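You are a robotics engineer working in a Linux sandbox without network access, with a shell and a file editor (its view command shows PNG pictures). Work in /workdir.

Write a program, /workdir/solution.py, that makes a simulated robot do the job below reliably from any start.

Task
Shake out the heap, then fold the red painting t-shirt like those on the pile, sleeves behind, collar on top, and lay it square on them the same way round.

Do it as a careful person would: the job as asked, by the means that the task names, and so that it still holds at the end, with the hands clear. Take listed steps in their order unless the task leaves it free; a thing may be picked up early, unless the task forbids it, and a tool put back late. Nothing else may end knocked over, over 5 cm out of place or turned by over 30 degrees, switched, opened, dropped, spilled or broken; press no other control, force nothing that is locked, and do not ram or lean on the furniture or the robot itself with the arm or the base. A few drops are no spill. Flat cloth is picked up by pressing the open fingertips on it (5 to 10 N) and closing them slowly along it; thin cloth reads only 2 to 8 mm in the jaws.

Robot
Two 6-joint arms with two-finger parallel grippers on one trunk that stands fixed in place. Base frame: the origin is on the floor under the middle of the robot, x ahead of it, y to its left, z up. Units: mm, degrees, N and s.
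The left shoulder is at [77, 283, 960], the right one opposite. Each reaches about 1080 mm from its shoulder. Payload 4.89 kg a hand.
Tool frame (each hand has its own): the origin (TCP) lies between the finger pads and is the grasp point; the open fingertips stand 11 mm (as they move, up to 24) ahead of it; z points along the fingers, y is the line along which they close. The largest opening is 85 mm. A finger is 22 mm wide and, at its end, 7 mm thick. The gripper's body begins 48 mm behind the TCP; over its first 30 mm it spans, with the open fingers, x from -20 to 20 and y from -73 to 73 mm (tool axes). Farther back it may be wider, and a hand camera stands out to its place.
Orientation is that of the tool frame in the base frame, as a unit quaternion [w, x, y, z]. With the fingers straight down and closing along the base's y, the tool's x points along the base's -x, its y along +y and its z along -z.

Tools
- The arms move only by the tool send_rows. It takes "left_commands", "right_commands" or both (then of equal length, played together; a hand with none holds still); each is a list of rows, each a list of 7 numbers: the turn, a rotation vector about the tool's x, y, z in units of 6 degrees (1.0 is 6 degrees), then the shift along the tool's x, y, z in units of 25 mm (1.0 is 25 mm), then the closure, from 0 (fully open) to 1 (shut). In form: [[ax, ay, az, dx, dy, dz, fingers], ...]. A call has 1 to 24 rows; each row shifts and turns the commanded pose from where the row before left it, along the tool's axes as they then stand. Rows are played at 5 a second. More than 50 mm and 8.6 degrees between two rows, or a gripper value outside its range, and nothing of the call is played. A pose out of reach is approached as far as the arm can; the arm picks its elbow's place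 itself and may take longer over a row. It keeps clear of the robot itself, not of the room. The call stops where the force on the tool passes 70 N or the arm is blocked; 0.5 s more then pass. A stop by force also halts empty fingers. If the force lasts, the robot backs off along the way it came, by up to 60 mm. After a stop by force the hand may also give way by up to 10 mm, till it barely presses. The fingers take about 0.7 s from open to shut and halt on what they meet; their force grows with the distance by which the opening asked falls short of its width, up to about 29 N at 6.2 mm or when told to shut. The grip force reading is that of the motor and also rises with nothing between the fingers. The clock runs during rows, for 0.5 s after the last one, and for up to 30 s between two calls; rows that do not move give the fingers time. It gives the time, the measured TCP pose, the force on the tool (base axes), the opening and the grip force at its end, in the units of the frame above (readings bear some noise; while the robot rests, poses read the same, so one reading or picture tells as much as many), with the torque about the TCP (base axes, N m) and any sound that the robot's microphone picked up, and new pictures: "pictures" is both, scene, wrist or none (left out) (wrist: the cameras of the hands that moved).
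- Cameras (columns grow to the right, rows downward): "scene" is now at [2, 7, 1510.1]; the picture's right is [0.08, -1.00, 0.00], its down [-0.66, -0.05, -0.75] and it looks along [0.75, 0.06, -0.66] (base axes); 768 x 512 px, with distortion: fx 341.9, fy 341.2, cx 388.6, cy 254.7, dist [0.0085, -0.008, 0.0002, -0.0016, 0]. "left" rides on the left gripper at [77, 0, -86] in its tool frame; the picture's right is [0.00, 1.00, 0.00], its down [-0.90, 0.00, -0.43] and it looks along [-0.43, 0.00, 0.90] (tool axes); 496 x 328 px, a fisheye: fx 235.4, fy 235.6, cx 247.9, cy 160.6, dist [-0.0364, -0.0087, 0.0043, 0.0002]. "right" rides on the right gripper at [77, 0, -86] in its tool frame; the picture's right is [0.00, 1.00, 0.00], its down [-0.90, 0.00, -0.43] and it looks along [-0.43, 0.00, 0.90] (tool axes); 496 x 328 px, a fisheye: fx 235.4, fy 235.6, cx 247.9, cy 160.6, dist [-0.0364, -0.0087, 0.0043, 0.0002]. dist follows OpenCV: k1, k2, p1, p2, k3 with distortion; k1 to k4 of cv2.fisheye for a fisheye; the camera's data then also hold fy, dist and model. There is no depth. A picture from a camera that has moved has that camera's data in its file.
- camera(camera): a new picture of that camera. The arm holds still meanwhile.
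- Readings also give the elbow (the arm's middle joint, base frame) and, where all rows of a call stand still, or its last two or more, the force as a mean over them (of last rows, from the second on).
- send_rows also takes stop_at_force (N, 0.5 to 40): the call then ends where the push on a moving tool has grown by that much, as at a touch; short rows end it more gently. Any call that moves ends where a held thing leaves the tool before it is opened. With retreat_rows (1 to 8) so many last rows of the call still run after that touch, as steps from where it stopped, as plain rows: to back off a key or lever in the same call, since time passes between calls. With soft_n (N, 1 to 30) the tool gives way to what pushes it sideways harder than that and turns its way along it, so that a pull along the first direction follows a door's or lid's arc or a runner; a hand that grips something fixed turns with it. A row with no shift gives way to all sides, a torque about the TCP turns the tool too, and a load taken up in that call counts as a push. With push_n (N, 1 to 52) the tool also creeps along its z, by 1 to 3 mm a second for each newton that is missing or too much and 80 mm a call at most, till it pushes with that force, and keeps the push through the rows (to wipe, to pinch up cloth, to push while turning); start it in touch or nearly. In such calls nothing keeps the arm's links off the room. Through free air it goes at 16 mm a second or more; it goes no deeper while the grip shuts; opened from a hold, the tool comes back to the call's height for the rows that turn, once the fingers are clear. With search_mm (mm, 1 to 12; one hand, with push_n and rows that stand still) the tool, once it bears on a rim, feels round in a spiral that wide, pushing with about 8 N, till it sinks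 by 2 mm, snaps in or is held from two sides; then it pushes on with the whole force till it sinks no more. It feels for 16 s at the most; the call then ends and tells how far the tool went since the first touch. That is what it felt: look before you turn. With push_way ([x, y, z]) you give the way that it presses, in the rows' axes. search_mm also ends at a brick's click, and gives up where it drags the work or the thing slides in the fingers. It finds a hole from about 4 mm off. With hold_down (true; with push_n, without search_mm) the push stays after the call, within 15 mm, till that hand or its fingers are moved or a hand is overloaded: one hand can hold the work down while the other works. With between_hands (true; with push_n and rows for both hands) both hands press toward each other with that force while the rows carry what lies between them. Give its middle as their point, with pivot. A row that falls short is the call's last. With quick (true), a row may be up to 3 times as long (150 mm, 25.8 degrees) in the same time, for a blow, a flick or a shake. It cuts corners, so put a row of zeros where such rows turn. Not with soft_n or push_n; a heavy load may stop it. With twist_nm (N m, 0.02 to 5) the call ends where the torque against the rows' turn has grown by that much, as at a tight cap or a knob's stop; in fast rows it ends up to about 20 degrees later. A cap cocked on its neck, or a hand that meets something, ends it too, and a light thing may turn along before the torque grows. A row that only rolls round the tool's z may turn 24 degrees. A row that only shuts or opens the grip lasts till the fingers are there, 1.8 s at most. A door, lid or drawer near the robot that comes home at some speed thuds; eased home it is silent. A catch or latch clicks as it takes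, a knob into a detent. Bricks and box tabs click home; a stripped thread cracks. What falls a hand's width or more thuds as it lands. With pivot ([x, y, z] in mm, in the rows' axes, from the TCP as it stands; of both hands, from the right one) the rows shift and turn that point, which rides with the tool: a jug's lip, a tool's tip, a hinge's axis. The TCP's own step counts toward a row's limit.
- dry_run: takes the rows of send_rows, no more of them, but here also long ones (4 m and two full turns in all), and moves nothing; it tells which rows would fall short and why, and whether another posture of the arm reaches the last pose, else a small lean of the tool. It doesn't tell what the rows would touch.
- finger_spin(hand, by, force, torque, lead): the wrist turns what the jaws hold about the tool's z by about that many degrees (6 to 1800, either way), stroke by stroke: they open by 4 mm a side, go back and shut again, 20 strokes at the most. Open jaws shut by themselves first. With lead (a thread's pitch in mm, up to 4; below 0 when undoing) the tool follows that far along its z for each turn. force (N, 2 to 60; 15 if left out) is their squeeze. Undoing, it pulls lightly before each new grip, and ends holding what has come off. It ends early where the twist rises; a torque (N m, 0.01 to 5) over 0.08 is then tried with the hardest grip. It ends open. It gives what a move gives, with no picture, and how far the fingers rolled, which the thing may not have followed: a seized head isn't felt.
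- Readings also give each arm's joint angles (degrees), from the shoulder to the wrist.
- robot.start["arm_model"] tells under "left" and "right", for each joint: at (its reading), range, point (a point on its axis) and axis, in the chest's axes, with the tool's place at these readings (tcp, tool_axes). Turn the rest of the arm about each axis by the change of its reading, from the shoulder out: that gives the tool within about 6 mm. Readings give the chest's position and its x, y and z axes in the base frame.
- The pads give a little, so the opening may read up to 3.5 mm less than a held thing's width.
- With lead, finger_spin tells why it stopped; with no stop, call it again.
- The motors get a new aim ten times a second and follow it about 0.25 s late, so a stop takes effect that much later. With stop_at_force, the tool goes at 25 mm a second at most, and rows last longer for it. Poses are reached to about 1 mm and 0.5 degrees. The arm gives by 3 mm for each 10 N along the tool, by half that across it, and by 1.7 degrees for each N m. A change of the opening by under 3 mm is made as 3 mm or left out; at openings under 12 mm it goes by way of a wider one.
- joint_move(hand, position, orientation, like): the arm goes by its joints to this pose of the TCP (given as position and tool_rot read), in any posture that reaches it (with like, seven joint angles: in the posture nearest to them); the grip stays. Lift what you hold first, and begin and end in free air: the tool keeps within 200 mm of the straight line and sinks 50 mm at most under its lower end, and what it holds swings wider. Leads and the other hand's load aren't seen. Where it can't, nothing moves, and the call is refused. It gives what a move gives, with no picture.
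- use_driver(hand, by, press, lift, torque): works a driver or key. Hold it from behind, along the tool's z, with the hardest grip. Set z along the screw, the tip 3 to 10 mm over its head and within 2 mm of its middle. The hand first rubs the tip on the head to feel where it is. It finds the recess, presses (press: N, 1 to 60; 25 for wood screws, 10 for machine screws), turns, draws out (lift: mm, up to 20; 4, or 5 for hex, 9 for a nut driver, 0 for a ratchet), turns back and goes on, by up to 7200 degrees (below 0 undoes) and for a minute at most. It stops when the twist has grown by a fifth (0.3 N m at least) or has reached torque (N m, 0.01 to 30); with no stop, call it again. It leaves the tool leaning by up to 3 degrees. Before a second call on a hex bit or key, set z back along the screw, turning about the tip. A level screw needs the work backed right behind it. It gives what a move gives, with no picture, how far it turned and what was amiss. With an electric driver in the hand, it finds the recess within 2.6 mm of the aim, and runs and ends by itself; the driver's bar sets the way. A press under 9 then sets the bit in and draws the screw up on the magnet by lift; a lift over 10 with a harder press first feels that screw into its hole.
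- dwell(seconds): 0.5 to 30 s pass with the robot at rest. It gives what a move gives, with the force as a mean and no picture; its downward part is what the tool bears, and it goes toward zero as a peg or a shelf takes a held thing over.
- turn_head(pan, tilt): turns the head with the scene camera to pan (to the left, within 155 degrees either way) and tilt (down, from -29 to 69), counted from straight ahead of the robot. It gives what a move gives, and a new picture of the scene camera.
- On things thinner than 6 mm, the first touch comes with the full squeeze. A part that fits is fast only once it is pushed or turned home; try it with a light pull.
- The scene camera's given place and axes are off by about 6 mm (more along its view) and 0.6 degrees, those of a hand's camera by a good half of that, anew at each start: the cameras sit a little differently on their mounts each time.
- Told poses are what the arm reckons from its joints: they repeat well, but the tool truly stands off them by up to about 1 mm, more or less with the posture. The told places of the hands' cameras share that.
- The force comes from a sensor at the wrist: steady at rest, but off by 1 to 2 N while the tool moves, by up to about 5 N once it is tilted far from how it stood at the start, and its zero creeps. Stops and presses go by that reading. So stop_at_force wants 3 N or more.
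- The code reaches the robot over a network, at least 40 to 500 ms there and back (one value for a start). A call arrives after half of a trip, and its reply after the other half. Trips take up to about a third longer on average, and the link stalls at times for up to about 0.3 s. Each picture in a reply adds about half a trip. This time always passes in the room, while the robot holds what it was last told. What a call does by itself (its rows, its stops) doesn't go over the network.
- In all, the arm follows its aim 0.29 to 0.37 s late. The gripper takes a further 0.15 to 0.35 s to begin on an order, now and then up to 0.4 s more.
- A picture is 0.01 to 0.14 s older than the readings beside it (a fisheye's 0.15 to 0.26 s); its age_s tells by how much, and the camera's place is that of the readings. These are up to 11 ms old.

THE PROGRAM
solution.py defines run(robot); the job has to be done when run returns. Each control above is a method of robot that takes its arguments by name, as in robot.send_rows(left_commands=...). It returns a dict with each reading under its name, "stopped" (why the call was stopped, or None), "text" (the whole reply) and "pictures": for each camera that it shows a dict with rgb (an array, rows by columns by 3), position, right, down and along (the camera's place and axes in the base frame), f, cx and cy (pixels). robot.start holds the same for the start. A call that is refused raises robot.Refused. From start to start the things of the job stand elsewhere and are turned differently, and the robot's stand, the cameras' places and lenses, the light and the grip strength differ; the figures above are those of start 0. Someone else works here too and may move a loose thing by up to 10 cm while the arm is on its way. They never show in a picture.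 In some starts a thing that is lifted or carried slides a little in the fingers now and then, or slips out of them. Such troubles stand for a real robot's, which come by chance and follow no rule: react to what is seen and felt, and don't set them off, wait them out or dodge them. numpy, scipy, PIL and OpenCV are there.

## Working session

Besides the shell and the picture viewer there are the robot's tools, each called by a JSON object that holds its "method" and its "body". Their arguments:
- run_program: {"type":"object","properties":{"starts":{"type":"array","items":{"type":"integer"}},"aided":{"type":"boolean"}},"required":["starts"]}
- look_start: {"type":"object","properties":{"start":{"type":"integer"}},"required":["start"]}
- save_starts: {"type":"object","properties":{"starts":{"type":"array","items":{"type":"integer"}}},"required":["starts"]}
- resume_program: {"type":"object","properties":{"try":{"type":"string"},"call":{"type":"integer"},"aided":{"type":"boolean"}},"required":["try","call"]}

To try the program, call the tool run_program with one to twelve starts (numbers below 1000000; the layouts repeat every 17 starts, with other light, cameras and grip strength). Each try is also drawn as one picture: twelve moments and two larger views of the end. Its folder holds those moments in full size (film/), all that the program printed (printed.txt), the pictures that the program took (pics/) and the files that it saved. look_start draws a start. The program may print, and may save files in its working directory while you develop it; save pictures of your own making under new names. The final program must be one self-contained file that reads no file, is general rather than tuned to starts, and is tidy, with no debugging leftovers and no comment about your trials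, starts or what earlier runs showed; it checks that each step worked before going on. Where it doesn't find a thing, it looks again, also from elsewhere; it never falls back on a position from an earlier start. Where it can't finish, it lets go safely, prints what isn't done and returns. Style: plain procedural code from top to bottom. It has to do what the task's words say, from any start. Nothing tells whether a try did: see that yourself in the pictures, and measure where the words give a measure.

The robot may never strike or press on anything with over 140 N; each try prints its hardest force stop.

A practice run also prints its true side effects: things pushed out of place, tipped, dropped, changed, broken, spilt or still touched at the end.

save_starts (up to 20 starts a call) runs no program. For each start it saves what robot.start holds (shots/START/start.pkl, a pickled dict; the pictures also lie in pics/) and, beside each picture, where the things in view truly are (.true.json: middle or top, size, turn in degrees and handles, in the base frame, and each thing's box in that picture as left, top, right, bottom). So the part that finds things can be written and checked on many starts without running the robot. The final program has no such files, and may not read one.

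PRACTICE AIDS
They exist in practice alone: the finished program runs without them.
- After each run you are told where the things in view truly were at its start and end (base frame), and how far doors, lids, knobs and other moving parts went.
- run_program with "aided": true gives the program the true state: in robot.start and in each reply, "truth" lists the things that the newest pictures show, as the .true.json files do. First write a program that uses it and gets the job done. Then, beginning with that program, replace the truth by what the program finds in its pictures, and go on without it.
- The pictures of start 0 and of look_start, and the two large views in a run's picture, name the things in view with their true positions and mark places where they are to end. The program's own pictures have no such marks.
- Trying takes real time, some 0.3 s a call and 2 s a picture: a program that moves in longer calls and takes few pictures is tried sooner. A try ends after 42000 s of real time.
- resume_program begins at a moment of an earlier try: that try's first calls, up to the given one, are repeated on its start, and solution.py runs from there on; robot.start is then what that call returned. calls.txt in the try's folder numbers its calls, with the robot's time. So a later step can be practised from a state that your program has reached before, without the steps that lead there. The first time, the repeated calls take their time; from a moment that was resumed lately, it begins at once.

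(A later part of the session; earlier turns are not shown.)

```bash
cd /workdir/dev; cat b_see.py
```

```text
# ---------------------------------------------------------------- seeing

def tints(rgb):
    """Redness, yellowness and brightness, as logarithms so that shade changes them little."""
    logs = np.log(cv2.GaussianBlur(rgb.astype(np.float32), (0, 0), 0.7) + 6.0)
    return logs[..., 0] - logs[..., 1], logs[..., 1] - logs[..., 2], logs[..., 1]


def is_red(rgb):
    red, yellow, _ = tints(rgb)
    return (red > 0.5) & (red - yellow > 0.3) & (rgb[..., 0] > 25)


def disc(radius):
    size = 2 * int(round(radius / CELL)) + 1
    return cv2.getStructuringElement(cv2.MORPH_ELLIPSE, (size, size))


def morph(mask, operation, radius):
    return cv2.morphologyEx(mask.astype(np.uint8), operation, disc(radius)) > 0


def largest(mask):
    """The largest patch of the mask, with its holes filled."""
    outlines = cv2.findContours(mask.astype(np.uint8), cv2.RETR_EXTERNAL, cv2.CHAIN_APPROX_NONE)[0]
    patch = np.zeros(mask.shape, np.uint8)
    if outlines:
        cv2.drawContours(patch, [max(outlines, key=cv2.contourArea)], -1, 1, -1)
    return patch > 0


def points(mask):
    return np.stack([GRID_X[rows], GRID_Y[columns], np.zeros(len(rows))], axis=1)


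def from_above(picture, level):
    """The picture redrawn on the table's grid, true for things at this height; black where unseen."""
    axes = S['turn'].apply(np.array([picture['right'], picture['down'], picture['along']], float))
    camera = in_frame(picture['position'])
    dx, dy = (GRID_X - camera[0]).astype(np.float32)[:, None], (GRID_Y - camera[1]).astype(np.float32)
    x, y, z = [dx * float(axis[0]) + dy * float(axis[1]) + float((level - camera[2]) * axis[2]) for axis in axes]
    k = [float(value) for value in picture['dist']]
    if picture['model'] == 'fisheye':
        r = np.hypot(x, y) + 1e-6
        t = np.arctan2(r, z)
        t2 = t * t
        scale = t * (1 + t2 * (k[0] + t2 * (k[1] + t2 * (k[2] + t2 * k[3])))) / r
        u, v, seen = x * scale, y * scale, t < 1.05
    else:
        a, b = x / np.maximum(z, 1.0), y / np.maximum(z, 1.0)
        r2 = np.minimum(a * a + b * b, 3.0)
        scale = 1 + r2 * (k[0] + r2 * (k[1] + r2 * k[4]))
        u = a * scale + 2 * k[2] * a * b + k[3] * (r2 + 2 * a * a)
        v = b * scale + k[2] * (r2 + 2 * b * b) + 2 * k[3] * a * b
        seen = r2 < 3.0
    columns = np.where(seen, picture['f'] * u + picture['cx'], -9).astype(np.float32)
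    rows = np.where(seen, picture['fy'] * v + picture['cy'], -9).astype(np.float32)
    return cv2.remap(picture['rgb'], columns, rows, cv2.INTER_LINEAR)


def find_cloth(pictures, level=4.0):
    """The cells that the red shirt covers in any of these pictures."""
    red = np.any([is_red(from_above(picture, level)) for picture in pictures], axis=0)
    cloth = largest(morph(red, cv2.MORPH_CLOSE, 4.0))
    dev_cloth(pictures, level, cloth)  #dev
    if cloth.sum() * CELL ** 2 < 3000.0:
        raise Trouble('the red shirt is not in view')
    S['shirt'] = points(cloth).mean(axis=0)
    return cloth


def rim_on_table(picture, patch):
    """The outline of this patch of the scene picture, cast onto the table's height."""
    pixels = np.concatenate(cv2.findContours(patch, cv2.RETR_EXTERNAL, cv2.CHAIN_APPROX_NONE)[0]).astype(float)
    lens = np.array([[picture['f'], 0, picture['cx']], [0, picture['fy'], picture['cy']], [0, 0, 1]])
    flat = cv2.undistortPoints(pixels, lens, np.asarray(picture['dist'], float))[:, 0]
    rays = flat[:, :1] * picture['right'] + flat[:, 1:] * picture['down'] + picture['along']
    return picture['position'] + rays * (USUAL_TABLE_HEIGHT - picture['position'][2]) / rays[:, 2:]


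def densest(values, width):
    """The largest group of these values that lie within this width."""
    values = np.append(np.sort(values), np.inf)
    ends = np.searchsorted(values, values + width)
    first = np.argmax(ends - np.arange(len(values)))
    return values[first:ends[first]]


def find_table(picture):
    """The heading, near right corner and depth of the table under the red heap, or None."""
    heap = largest(is_red(picture['rgb'])).astype(np.uint8)
    if heap.sum() < 300:
        return None
    red, yellow, light = tints(cv2.GaussianBlur(picture['rgb'], (0, 0), 1.2))
    ring = cv2.dilate(heap, np.ones((61, 61), np.uint8)) > cv2.dilate(heap, np.ones((21, 21), np.uint8))
    ring &= yellow >= np.median(yellow[ring])
    red, yellow, shade = [each - np.median(each[ring]) for each in (red, yellow, light)]
    top = (abs(red) < 0.07) & (yellow > -0.11) & (yellow < 0.15) & (shade > -0.6)
    top &= np.hypot(*np.gradient(cv2.GaussianBlur(light, (0, 0), 1.0))) < 0.016
    count, patches = cv2.connectedComponents(cv2.morphologyEx(top.astype(np.uint8), cv2.MORPH_OPEN, np.ones((5, 5), np.uint8)))
    by_heap = np.bincount(patches[ring], minlength=count) > 0.05 * ring.sum()
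    top = cv2.dilate((by_heap[patches] & (patches > 0)).astype(np.uint8), np.ones((7, 7), np.uint8))
    if top.sum() < 6000:
        return None
    rim, heap = rim_on_table(picture, top), rim_on_table(picture, heap).mean(axis=0)
    rim = rim[np.linalg.norm(rim - heap, axis=1) < 900.0] - heap
    fits = []
    for angle in np.arange(-70.0, 15.0, 0.25):
        x, y = rim @ way(angle), rim @ way(angle + 90.0)
        edges = densest(x[x < 0.0], 10.0), densest(x[x > 0.0], 16.0), densest(y[y < 0.0], 10.0)
        fits.append((sum(map(len, edges)), angle, edges))
    _, angle, edges = max(fits, key=lambda fit: fit[0])
    if min(map(len, edges)) < 25:
        return None
    near, far, right = map(np.median, edges)
    if not 600.0 < far - near < 1000.0:
        return None
    return angle, heap + way(angle) * near + way(angle + 90.0) * right, far - near


def rectangle(cells):
    """The middle, heading, length and width of the rectangle that fits these cells best."""
    angle = float(np.degrees(np.angle(-np.sum(((cells - cells.mean(axis=0)) @ [1, 1j, 0]) ** 4)))) / 4
    x, y = [np.percentile(cells @ way(angle + turn), [0.4, 99.6]) for turn in (0.0, 90.0)]
    return way(angle) * x.mean() + way(angle + 90.0) * y.mean(), angle, np.ptp(x) + CELL, np.ptp(y) + CELL


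def find_pile(picture, level):
    """The top shirt of the pile: middle, heading of the collar, length and width; or None."""
    view = from_above(picture, level)
    red, yellow, light = tints(view)
    seen = on_table(morph(view.max(axis=2) > 20, cv2.MORPH_ERODE, 4.0))
    if seen.sum() < 9000:
        return None
    foreign = np.hypot(red - np.median(red[seen]), yellow - np.median(yellow[seen])) > 0.3
    dyed = seen & foreign & (np.hypot(red, yellow) > 0.22) & ~is_red(view)
    pile = largest(morph(dyed, cv2.MORPH_OPEN, 10.0))
    if pile.sum() * CELL ** 2 < 20000.0:
        return None
    tint = np.median(red[pile]), np.median(yellow[pile])
    alike = morph(pile, cv2.MORPH_DILATE, 90.0) & (view.max(axis=2) > 20) & (np.hypot(red - tint[0], yellow - tint[1]) < 0.25)
    top = largest(morph(morph(alike, cv2.MORPH_CLOSE, 6.0), cv2.MORPH_OPEN, 6.0))
    middle, angle, along, across = rectangle(points(top))
    inner = morph(top, cv2.MORPH_ERODE, 12.0) & morph(alike, cv2.MORPH_ERODE, 6.0)
    seams = cv2.morphologyEx(cv2.GaussianBlur(light, (0, 0), 1.5), cv2.MORPH_BLACKHAT, disc(16.0))[inner]
    cells = points(inner) - middle
    ends = []
    for turn in (0.0, 90.0, 180.0, 270.0):
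        size = (along, across) if turn % 180.0 == 0 else (across, along)
        neck = (cells @ way(angle + turn) > size[0] / 2 - 85.0) & (abs(cells @ way(angle + turn + 90.0)) < 70.0)
        ends.append((np.mean(seams[neck]) if neck.any() else 0.0, wrap(angle + turn), size))
    _, angle, size = max(ends)
    dev_log('pile', middle.round(), angle, np.round(size), [round(float(e[0]), 3) for e in ends], round(top.sum() * CELL ** 2 / size[0] / size[1], 2))  #dev
    return dict(middle=middle, angle=angle, length=size[0], width=size[1], tint=tint)


def off_pile(cells):
    """How far these points lie outside the pile's outline; below zero on it."""
    pile = S['pile']
    return np.maximum(abs((cells - pile['middle']) @ way(pile['angle'])) - pile['length'] / 2,
                      abs((cells - pile['middle']) @ way(pile['angle'] + 90.0)) - pile['width'] / 2)


def pile_showing(picture, cloth):
    """The area of the pile's top shirt that shows well outside the red one."""
    view = from_above(picture, S['pile_top'] - 5.0)
    red, yellow, _ = tints(view)
    alike = (view.max(axis=2) > 20) & (np.hypot(red - S['pile']['tint'][0], yellow - S['pile']['tint'][1]) < 0.25)
    return np.sum(alike & morph(cloth, cv2.MORPH_DILATE, 80.0) & ~morph(cloth, cv2.MORPH_DILATE, 14.0)) * CELL ** 2


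def beyond(point, angle):
    """The cells that lie beyond this point toward this heading."""
    ahead = way(angle)
    return (GRID_X[:, None] - point[0]) * ahead[0] + (GRID_Y - point[1]) * ahead[1] > 0


def on_table(cloth):
    return cloth & (GRID_X[:, None] > 8.0) & (GRID_Y > 8.0)


def corner(cloth, angle):
    """The cloth's farthest point toward this heading, and the heading in which that part points."""
    cells = points(cloth)
    reach = cells @ way(angle)
    tip = cells[reach > reach.max() - 4.0].mean(axis=0)
    near = cells[np.linalg.norm(cells - tip, axis=1) < 60.0]
    return tip, heading(tip - near.mean(axis=0))


def loose_end(cloth):
    """The end of the largest part that sticks out of a heap, and its heading."""
    cells = points(cloth)
    body = morph(cloth, cv2.MORPH_OPEN, 50.0)
    lobe = largest(morph(cloth & ~body, cv2.MORPH_OPEN, 8.0))
    if not body.any() or lobe.sum() * CELL ** 2 < 500.0:
        middle = cells.mean(axis=0)
        return corner(cloth, heading(cells[np.argmax(np.linalg.norm(cells - middle, axis=1))] - middle))
    part = points(lobe)
    middle = part.mean(axis=0)
    angle = heading(middle - cells[np.linalg.norm(cells - middle, axis=1) < 110.0].mean(axis=0))
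    return middle + way(angle) * np.percentile((part - middle) @ way(angle), 98), angle


def far_edge(cloth):
    """The left and right corner of the cloth's far edge, and how far out and left of that edge's middle its cells lie."""
    left, right = corner(cloth, 45.0)[0], corner(cloth, -45.0)[0]
    cells, angle = points(cloth) - (left + right) / 2, heading(left - right)
    return left, right, cells @ way(angle - 90.0), cells @ way(angle)


def hem_corners(cloth):
    """The left and right corner of the hem, if it lies open at the far side; else None."""
    left, right, out, across = far_edge(cloth)
    width = length(left - right)
    inside = np.sum((out > -170.0) & (out < 5.0) & (abs(across) < width / 2 + 5.0))
    match = inside / (np.sum(out > -170.0) + width * 170.0 / CELL ** 2 - inside + 1.0)
    dev_log('hem', left.round(), right.round(), round(width), round(match, 2))  #dev
    return (left, right) if 0.8 * HEM < width < 1.07 * HEM and match > 0.84 else None


def sleeve_side(cloth):
    """On which side a sleeve lies at the far edge of a shirt that was swung out: 1 is left, -1 right."""
    left, right, out, across = far_edge(cloth)
    if length(left - right) > HEM:
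        # The shirt lies sideways: the notch of the armpit is close to the sleeve.
        armpit = min(range(-145, 146, 10), key=lambda y: np.max(out[abs(across - y) < 6.0], initial=-999.0))
        return 1 if armpit > 0 else -1
    # It hung by a diagonal: the collar bulges out on one side, and the free sleeve points to the other.
    y = points(cloth)[:, 1]
    middle = np.mean(np.percentile(y, [0.2, 99.8]))
    return 1 if corner(cloth, 0.0)[0][1] - middle > 3.0 * (y.mean() - middle) else -1


def paint_spots(pictures, cloth):
    """How many light spots of paint show on the cloth; they are on the shirt's front."""
    inner = morph(cloth, cv2.MORPH_ERODE, 14.0)
    counts = []
    for picture in pictures:
        view = from_above(picture, 4.0)
        red, light = is_red(view), tints(view)[2]
        if np.sum(inner & red) > 500:
            spots = inner & largest(red) & ~red & (light > np.median(light[inner & red]) + 0.35)
            sizes = cv2.connectedComponentsWithStats(spots.astype(np.uint8))[2][1:, 4] * CELL ** 2
            counts.append(int(np.sum((sizes > 12.0) & (sizes < 900.0))))
    return max(counts, default=0)


def measure(cloth, angle, skip=0.0):
    """A lengthwise cloth that points about this way: the middle of its near end, its heading and
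    length, and its left and right edge in slices of 10 mm (distance along, left, right).
    The share skip of its length, at the near end, has no say in where its middle line runs."""
    cells = points(cloth)
    origin = cells.mean(axis=0)
    for last in (False, False, True):
        along, across = (cells - origin) @ way(angle), (cells - origin) @ way(angle + 90.0)
        middle = along[abs(across) < 80.0]
        near, far = np.percentile(middle, 0.5) - CELL, np.percentile(middle, 99.5) + CELL
        slices = np.array([(x - near, np.max(edge), np.min(edge)) for x in np.arange(near + 15.0, far - 10.0, 10.0)
                           for edge in [across[abs(along - x) < 5.0]] if len(edge)])
        origin = origin + way(angle) * near
        if last:
            return origin, angle, far - near, slices
        slices = slices[int(skip * len(slices)):]
        x, y = slices[:, 0], slices[:, 1:].mean(axis=1)
        i, j = np.triu_indices(len(x), len(x) // 3)
        slope = np.median((y[j] - y[i]) / (x[j] - x[i]))
        origin = origin + way(angle + 90.0) * np.median(y - slope * x)
        angle += np.degrees(np.arctan(slope))


def cloth_shift(picture, cloth, point, level):
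    """By how much the outline round this point has to be shifted to match a closer picture,
    and the share that then still differs."""
    row, column = np.searchsorted(GRID_X, point[0]), np.searchsorted(GRID_Y, point[1])
    close = largest(is_red(from_above(picture, level)))
    wide = np.pad(close, 40)[row + 12:row + 69, column + 12:column + 69].astype(np.float32)
    patch = np.pad(cloth, 40)[row + 20:row + 61, column + 20:column + 61].astype(np.float32)
    steps = np.arange(-8, 9)
    misfit = cv2.matchTemplate(wide, patch, cv2.TM_SQDIFF) / patch.size
    i, j = np.unravel_index(np.argmin(misfit + 0.0007 * (steps[:, None] ** 2 + steps ** 2)), misfit.shape)
    dev_log('shift', steps[i] * CELL, steps[j] * CELL, round(float(misfit[i, j]), 3))  #dev
    return np.array([steps[i], steps[j], 0.0]) * CELL, misfit[i, j]
```

```bash
cd /workdir/dev; sed -n 1,380p c_steps.py
```

```text
# ---------------------------------------------------------------- handling cloth

def insist(good, fault):
    """A fault is a reason to begin again; in the last attempt it is only reported."""
    if not good: dev_log('insist', bool(good), fault)  #dev
    if not good and not S['last']:
        raise Trouble(fault)
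    if not good:
        print('Not as it should be: %s.' % fault)


def lifted(hands, height=110.0):
    return dict(step=50, **{hand: (at(pose(hand)[0], max(pose(hand)[0][2], height)),) for hand in hands})


def raised(hands, height):
    return dict(step=45, **{hand: (pose(hand)[0] + UP * height,) for hand in hands})


def opened(hands, gap=36.0):
    return dict(rows=1, **{hand: (None, None, closure_for(gap)) for hand in hands})


def survey(middle, *before, level=4.0):
    """After these legs, look down on the cloth with both hands' cameras, one from each side."""
    views = {hand: looking(hand, middle + [0.0, 215.0 * SIDE[hand], 0.0], 395.0, tilt=0.0) for hand in HANDS}
    reply = move(*before, dict(step=110, **views), dict(rows=1), pictures='wrist')
    pictures = [reply['pictures'][hand] for hand in HANDS]
    return find_cloth(pictures, level), pictures


def peer(point, height, *before):
    """After these legs, take a picture with the left hand's camera over this point."""
    views = dict(left=looking('left', point, height), right=parked(), step=110)
    return move(*before, views, dict(rows=1), pictures='wrist')['pictures']['left']


def look_for_shirt():
    """The shirt's outline; it is sought where it was last seen, then over the rest of the table."""
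    for spot in (S['shirt'] + [40.0, 0.0, 0.0], at([250.0, 250.0], 0.0), at([250.0, 650.0], 0.0), at([500.0, 400.0], 0.0)):
        picture = peer(np.maximum(spot, [100.0, 150.0, 0.0]), 345.0)
        if largest(is_red(from_above(picture, 10.0))).sum() * CELL ** 2 > 3000.0:
            cloth = find_cloth([picture], 10.0)
            if length(S['shirt'] - spot) > 110.0:
                cloth = find_cloth([peer(np.maximum(S['shirt'], [100.0, 150.0, 0.0]), 345.0)], 10.0)
            return cloth
    raise Trouble('the red shirt is not on the table')


def pinch_pose(hand, point, closing, gap, level, inward):
    """The pose with both fingertips on the cloth, turned and leaning as little as the reach needs.
    Close to the other hand, the fingers lean inward, so that the wrists stay apart."""
    poses = []
    for aside in (0.0, 15.0, -15.0, 30.0, -30.0, 45.0, -45.0, 60.0, -60.0, 90.0):
        yaw = handy_yaw(hand, point, closing + aside)
        toward = yaw if abs(wrap(yaw - (bearing(hand, point) if inward is None else inward))) < 90.0 else yaw + 180.0
        for angle in range(0 if inward is None else 9, 49, 3):
            rot = lean(toward, angle) * down(yaw)
            place = at(point, level + 11.0 * np.sin(np.radians(angle))) - rot.apply([0, 0, finger_length(gap)])
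            if all(arm_balls(hand, place - rot.apply([0, 0, back]), rot) is not None for back in (-15.0, 110.0)):
                poses.append((0.6 * abs(aside) + angle, aside, angle, place, rot))
                break
    if not poses:
        raise Trouble('the cloth is out of reach of the %s hand' % hand)
    dev_log('pose', hand, np.round(point[:2]), 'aside, lean', min(poses, key=lambda each: each[0])[1:3])  #dev
    return min(poses, key=lambda each: each[0])[1:]


def inward_headings(places):
    """For hands that work close together, the heading from each to the other."""
    if len(places) < 2 or length(places['left'] - places['right']) > 230.0:
        return dict.fromkeys(places)
    return dict(left=heading(places['right'] - places['left']), right=heading(places['left'] - places['right']))


def press_and_shut(hands):
    """Press the open fingertips on the cloth and close them along it; they shut fully as they lift it."""
    still = np.zeros(3)
    send({hand: [(still, still, closure_for(15.0))] for hand in hands}, push_n=7.5)
    send({hand: [(still, pose(hand)[1].inv().apply(UP * rise), 1.0) for rise in PINCH_LIFT] for hand in hands})


def pinch(cloth, targets, gap=45.0, level=4.0, **others):
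    """Pinch up the cloth at hand: (point, closing heading). Tells by how much each hand is turned aside."""
    inward = inward_headings({hand: point for hand, (point, _) in targets.items()})
    aside, cells = {}, points(cloth)
    for attempt, gap in enumerate((gap, gap + 12.0, gap + 22.0)):
        poses = {hand: pinch_pose(hand, *target, gap, level, inward[hand]) for hand, target in targets.items()}
        above = {hand: (place - rot.apply([0, 0, 110.0]), rot, closure_for(gap)) for hand, (_, _, place, rot) in poses.items()}
        again = [opened(targets, gap), lifted(targets, level + 66.0)] if attempt else []
        reply = move(*again, dict(step=110, **above, **others), dict(rows=1), pictures='wrist')
        near, touch = {}, {}
        for hand, (aside[hand], slant, place, rot) in poses.items():
            shift, misfit = cloth_shift(reply['pictures'][hand], cloth, targets[hand][0], level + 2.0)
            insist(misfit < 0.4 or slant > 25.0 or attempt > 0, 'the cloth is no longer where it was seen')
            place = place + shift if misfit < 0.2 else place
            near[hand], touch[hand] = (place - rot.apply([0, 0, 16.0]),), (place,)
        move(dict(step=48, **near), dict(step=17, **touch))
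        press_and_shut(targets)
        targets = {hand: (point + 7.0 * unit(cells[np.linalg.norm(cells - point, axis=1) < 70.0].mean(axis=0) - point), closing)
                   for hand, (point, closing) in targets.items() if not holds(hand)}
        if not targets:
            return aside
        dev_log('MISSED', list(targets))  #dev
    raise Trouble('the fingers did not catch the cloth')


def holds(hand):
    return 0.8 < S['now'][hand + '_finger_gap'] < 22.0


def check_hold(hands):
    for hand in hands:
        if not holds(hand):
            raise Trouble('the cloth slipped from the %s hand' % hand)


def fingertips(hand):
    point, rot = pose(hand)
    return at(point + rot.apply([0, 0, finger_length(0.0)]), 0.0)


def let_go():
    """Bring what the hands hold down onto the table, open them and lift them."""
    high = [hand for hand in HANDS if holds(hand) and pose(hand)[0][2] > 140.0]
    if high:
        hands = HANDS if length(pose('left')[0] - pose('right')[0]) < 520.0 else high
        shift = [S['near'] + 170.0, 265.0, 0.0] - np.mean([pose(hand)[0] for hand in hands], axis=0)
        over = {hand: pose(hand)[0] + at(shift, 0.0) for hand in hands}
        move(dict(step=60, **{hand: (point,) for hand, point in over.items()}),
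             dict(step=60, **{hand: (at(point, 140.0),) for hand, point in over.items()}))
    move(opened(HANDS, 50.0), lifted(HANDS, 200.0))


def side_by_side(middle, angle, span, yaws, tilt=0.0, **pace):
    """A leg that puts the hands on either side of this point, across this heading."""
    return dict(**pace, **{hand: (middle + way(angle + 90.0) * SIDE[hand] * span / 2, lean(angle, tilt) * down(yaws[hand]))
                           for hand in HANDS})


def carried_yaws(middle, angle, span):
    """The yaws with which the hands hold the cloth as they do now, when they stand across this heading."""
    turn = wrap(angle + 90.0 - heading(pose('left')[0] - pose('right')[0]))
    yaws = {}
    for hand in HANDS:
        easy = easy_yaw(hand, middle + way(angle + 90.0) * SIDE[hand] * span / 2)
        yaws[hand] = easy + np.clip(wrap(yaw_of(hand) + turn - easy), -145.0, 145.0)
    return yaws


def laying_poses(ends, toward, yaws, level, tilt, stroke):
    """The poses in which to let go of edges that were drawn toward this heading: the fingers
    point back along the cloth, as far as the arms allow."""
    inward, poses = inward_headings(ends), {}
    for hand, end in ends.items():
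        upright = down(yaws[hand]) if inward[hand] is None else lean(inward[hand], 10.0) * down(yaws[hand])
        last = at(end + way(toward) * stroke, level + 30.0)
        for angle in np.arange(tilt, -1.0, -5.0):
            rot = lean(toward + 180.0, angle) * upright
            back = last - rot.apply([0, 0, 85.0])
            if min(distance(each, last - rot.apply([0, 0, 266.0])) for each in HANDS) > 320.0 \
                    and arm_balls(hand, back, rot) is not None and kept_clear(hand, back, rot)[0] > back[0] - 10.0:
                break
        rot = lean(bearing(hand, end), lean_to_reach(hand, last - way(bearing(hand, end)) * 8.0, rot)) * rot
        slant = np.degrees(split(rot)[0].magnitude())
        dev_log('lay', hand, np.round(end[:2]), 'fingers', rot.apply([0, 0, 1]).round(2))  #dev
        poses[hand] = (at(end, level + 0.4 * slant) - rot.apply([0, 0, finger_length(0.0)]), rot)
    return poses


def stroke_and_leave(poses, stroke):
    """Legs that let go of the edges, stroke them flat and withdraw the fingers."""
    return [opened(poses), dict(step=18, **{hand: (place + stroke,) for hand, (place, _) in poses.items()}),
            dict(step=45, **{hand: (place + stroke - rot.apply([0, 0, 85.0]),) for hand, (place, rot) in poses.items()})]


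def turn_over(ends, toward, height, aside, level, tilt):
    """Carry the held edges over in an arc to their ends. Gives the legs that leave them there."""
    finals = laying_poses(ends, toward, {hand: yaw_of(hand) - 2.0 * aside[hand] for hand in ends}, level, tilt, STROKE)
    legs = []
    for t in np.arange(1, 10) / 9:
        s = 0.5 * t + 0.25 * (1 - np.cos(np.pi * t))
        legs.append(dict(step=100))
        for hand, (place, rot) in finals.items():
            start = pose(hand)[0] - UP * sum(PINCH_LIFT)
            turning = Slerp([0, 1], Rotation.concatenate([pose(hand)[1], rot]))
            legs[-1][hand] = (start + (place - start) * s + UP * height * max(np.sin(np.pi * t), 0.0) ** 0.8, turning(s))
    move(*legs)
    check_hold(ends)
    return stroke_and_leave(finals, way(toward) * STROKE)


# ---------------------------------------------------------------- sliding the pile

def curve(start, end, toward, step):
    """Poses (point, heading) between two, moving always toward their heading plus this angle."""
    size = length(end[0] - start[0])
    knots = np.array([start[0], start[0] + way(start[1] + toward) * size / 3, end[0] - way(end[1] + toward) * size / 3, end[0]])
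    poses = []
    for t in np.linspace(0.0, 1.0, int(size / step) + 2):
        point = np.array([(1 - t) ** 3, 3 * t * (1 - t) ** 2, 3 * t * t * (1 - t), t ** 3]) @ knots
        speed = np.array([(1 - t) ** 2, 2 * t * (1 - t), t * t]) @ np.diff(knots, axis=0)
        poses.append((point, start[1] + wrap(heading(speed) - toward - start[1])))
    return poses


def outline(middle, angle, along, across):
    return np.array([middle + way(angle) * along * i / 2 + way(angle + 90.0) * across * j / 2
                     for i, j in ((1, 1), (1, 0), (1, -1), (-1, -1), (-1, 0), (-1, 1))])


def pile_size():
    """The length and width of the shirts on the pile; their rounded rims add to what the camera measures."""
    return np.array([S['pile']['length'] + 19.0, S['pile']['width'] + 10.0])


def pile_pose():
    return S['pile']['middle'], S['pile']['angle']


def shirt_pose(cloth, angle):
    """The middle and heading of the folded shirt, which points about this way."""
    middle, turned = rectangle(points(cloth))[:2]
    return middle, angle + (turned - angle + 45.0) % 90.0 - 45.0


def see_pile(picture):
    """Note where the pile is now. Once the red shirt hides it, it is followed by that shirt."""
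    if S['load']:
        offset, turn = S['load']
        middle, angle = shirt_pose(find_cloth([picture], S['pile_top'] + 10.0), S['pile']['angle'] + turn)
        S['pile'].update(middle=middle - spin(angle).apply(offset), angle=angle - turn)
        return
    pile = find_pile(picture, S['pile_top'] - 10.0)
    for aside in ([0.0, 150.0, 0.0], [0.0, -150.0, 0.0], [0.0, 350.0, 0.0]):
        pile = pile or find_pile(peer(S['pile']['middle'] + aside, 400.0), S['pile_top'] - 10.0)
    if pile is None:
        raise Trouble('lost sight of the pile')
    S['pile'].update(middle=pile['middle'], angle=S['pile']['angle'] + (pile['angle'] - S['pile']['angle'] + 45.0) % 90.0 - 45.0)


def push_pile(poses, toward):
    """Slide the pile through these poses with the open left fingers and look at it. Gives that picture."""
    half = (S['pile']['width'] if toward % 180.0 else S['pile']['length']) / 2 + 14.0
    start = poses[0][0] - way(poses[0][1] + toward) * half
    turn = 0.0 if abs(wrap(poses[0][1] + toward - easy_yaw('left', start))) < 155.0 else 180.0

    def behind(middle, angle, back, z, step):
        rot = lean(angle + toward, 8.0) * down(angle + toward + turn)
        tips = at(middle - way(angle + toward) * (half + back), z + 4.5)
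        return dict(left=(tips - rot.apply([0, 0, finger_length(85.0)]), rot, 0.0), step=step)

    move(behind(*poses[0], 35.0, 150.0, 110), behind(*poses[0], 35.0, 25.0, 45), behind(*poses[0], 30.0, 0.0, 15))
    move(behind(*poses[0], 0.0, 0.0, 15), *[behind(*each, 0.0, 0.0, 48) for each in poses[1:]])
    S['pile'].update(middle=poses[-1][0], angle=poses[-1][1])
    picture = peer(poses[-1][0], 420.0, behind(*poses[-1], 25.0, 10.0, 28), behind(*poses[-1], 35.0, 150.0, 60))
    see_pile(picture)
    return picture


def way_to_packet(start, fold, angle):
    """The poses through which the pile slides sideways to just before the fold; None if there is no room."""
    size = pile_size() + 10.0
    ways = []
    for gap in range(40, 161, 10):
        goal = fold - way(angle) * (gap + size[0] / 2)
        poses = curve(start, (goal, angle), -90.0, 40.0)
        corners = np.concatenate([outline(*each, *size) for each in poses]) - fold
        beside = corners[abs(corners @ way(angle + 90.0)) < 140.0]
        bend = np.max(abs(np.diff([each[1] for each in poses]))) / 40.0
        hands = [distance(hand, goal - way(angle) * 125.0 + way(angle + 90.0) * 100.0 * SIDE[hand]) for hand in HANDS]
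        if np.max(beside @ way(angle)) < -15.0 and bend < 0.27 and (gap == 40 or goal[0] > 65.0 and min(hands) > 310.0):
            ways.append((gap + 300.0 * bend, poses))
    return min(ways, key=lambda each: each[0])[1] if ways else None


def fetch_pile(fold, angle):
    """Slide the pile to just before the folded shirt, where both hands reach it."""
    dev_mark('fetch')  #dev
    see_pile(peer(S['pile']['middle'], 400.0))
    S['home'] = pile_pose()
    for _ in range(4):
        now = pile_pose()
        dev_log('fetch: along', round((now[0] - fold) @ way(angle)), 'across', round((now[0] - fold) @ way(angle + 90.0)), 'turn', round(now[1] - angle))  #dev
        if abs((now[0] - fold) @ way(angle + 90.0)) < 45.0:
            return
        for shift in (0, -30, 30, -60, 60, -90, 90, -120, 120, -150, -180):
            start = now[0] + way(now[1]) * shift, now[1]
            poses = way_to_packet(start, fold, angle)
            if poses:
                break
        else:
            raise Trouble('there is no room to slide the pile')
        dev_log('fetch: shift', shift, 'goal', poses[-1])  #dev
        toward = -90.0 if shift == 0 else 0.0 if shift > 0 else 180.0
        if shift:
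            poses = curve(now, (start[0] + way(now[1] + toward) * 15.0, now[1]), toward, 40.0)
        push_pile(poses, toward)
    raise Trouble('the pile did not slide')


def return_pile():
    """Slide the pile back to where it was. Gives the last picture of it, if it had to be moved."""
    dev_mark('return')  #dev
    home, picture = S['home'], None
    for tolerance in (24.0, 24.0, 24.0, 30.0, 36.0, 42.0):
        now = pile_pose()
        off, turn = home[0] - now[0], wrap(home[1] - now[1])
        dev_log('return: off', off.round(), 'turn', round(turn))  #dev
        if length(off) < tolerance:
            S['home'] = None
            return picture
        along, across = off @ way(now[1] + turn / 2), off @ way(now[1] + turn / 2 + 90.0)
        toward = 90.0 * np.sign(across) if abs(across) > min(abs(along), 100.0) else 90.0 - 90.0 * np.sign(along)
        far, aside = (abs(across), -along * np.sign(across)) if toward % 180.0 else (abs(along), across * np.sign(along))
        turn = np.clip(turn, -far / 6.0, far / 6.0)
        aside = np.clip(aside, -far * far / 2000.0, far * far / 2000.0)
        ahead = now[1] + turn / 2 + toward
        goal = now[0] + way(ahead) * far + way(ahead + 90.0) * aside, now[1] + turn
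        picture = push_pile(curve(now, goal, toward, 40.0), toward)
    raise Trouble('the pile did not slide back')


# ---------------------------------------------------------------- finding the work

def near_line():
    """The nearest line across the table on which both hands can work in comfort."""
    for x in np.arange(35.0, 300.0, 5.0):
        line = [np.array([x, y, 0.0]) for y in range(40, 481, 40)]
        if all(distance(hand, point) > 300.0 for hand in HANDS for point in line) and \
                S['turn'].inv().apply(line[0])[0] + S['origin'][0] > 295.0:
            break
    return x


def find_work():
    """Find the table and the heap and the pile on it, and feel how high the table and the pile are."""
    set_frame(0.0, [0.0, 0.0, 0.0], 1e4)
    picture = call('camera', camera='scene')['pictures']['scene']
    table = find_table(picture)
    for pan, tilt in ((0, 50), (-30, 45), (30, 45), (-60, 40), (60, 40)):
        if table is None:
            picture = call('turn_head', pan=pan, tilt=tilt)['pictures']['scene']
            table = find_table(picture)
    if table is None:
        raise Trouble('found no table with a red shirt on it')
    set_frame(*table)
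    heap = points(find_cloth([picture], 50.0))
    move(dict(step=70, **{hand: (at(pose(hand)[0] - [30.0, 0.0, 0.0], 270.0),) for hand in HANDS}))
    for y in (650.0, 950.0, 350.0):
        pile = find_pile(peer(np.array([220.0, y, 0.0]), 400.0), 36.0)
        if pile:
            break
    else:
        raise Trouble('found no pile of folded shirts')
    spots = [pile['middle'] + aside for aside in ([60.0, -235.0, 0.0], [-50.0, -235.0, 0.0], [235.0, 0.0, 0.0])]
    bare = max(spots, key=lambda spot: min(np.min(np.linalg.norm(heap - spot, axis=1)), 60.0))
    felt = feel_height(bare, 0.0) - 2.0
    dev_log('table felt', round(felt + S['origin'][2], 1), bare.round())  #dev
    set_frame(table[0], table[1] + UP * felt, table[2])
    S['pile_top'] = feel_height(pile['middle'], 40.0) + 2.0
    dev_log('pile felt', round(S['pile_top'], 1))  #dev
    S['pile'] = find_pile(peer(pile['middle'], 400.0, lifted(['left'], 150.0)), S['pile_top'] - 10.0) or pile
    S['near'] = near_line()


def choose_place():
    """Where the neck of the flat shirt is to lie, and the heading of its hem: on the table,
    beside the pile, and neither too far from the arms nor too near them."""
    necks = np.array([[x, y, 0.0] for x in range(10, 281, 10) for y in range(220, 351, 10)])
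    pile, places = S['pile'], []
    for angle in range(-28, 13, 4):
        def spot(along, across):
            return necks + way(angle) * along + way(angle + 90.0) * across

        def reach(along, across):
            return np.array([np.linalg.norm((spot(along, across * SIDE[hand]) - S['base'][hand])[:, :2], axis=1) for hand in HANDS])

        far = np.maximum(reach(440.0, 155.0), reach(488.0, 85.0)).max(axis=0)
        near = reach(-35.0, 100.0).min(axis=0)
```

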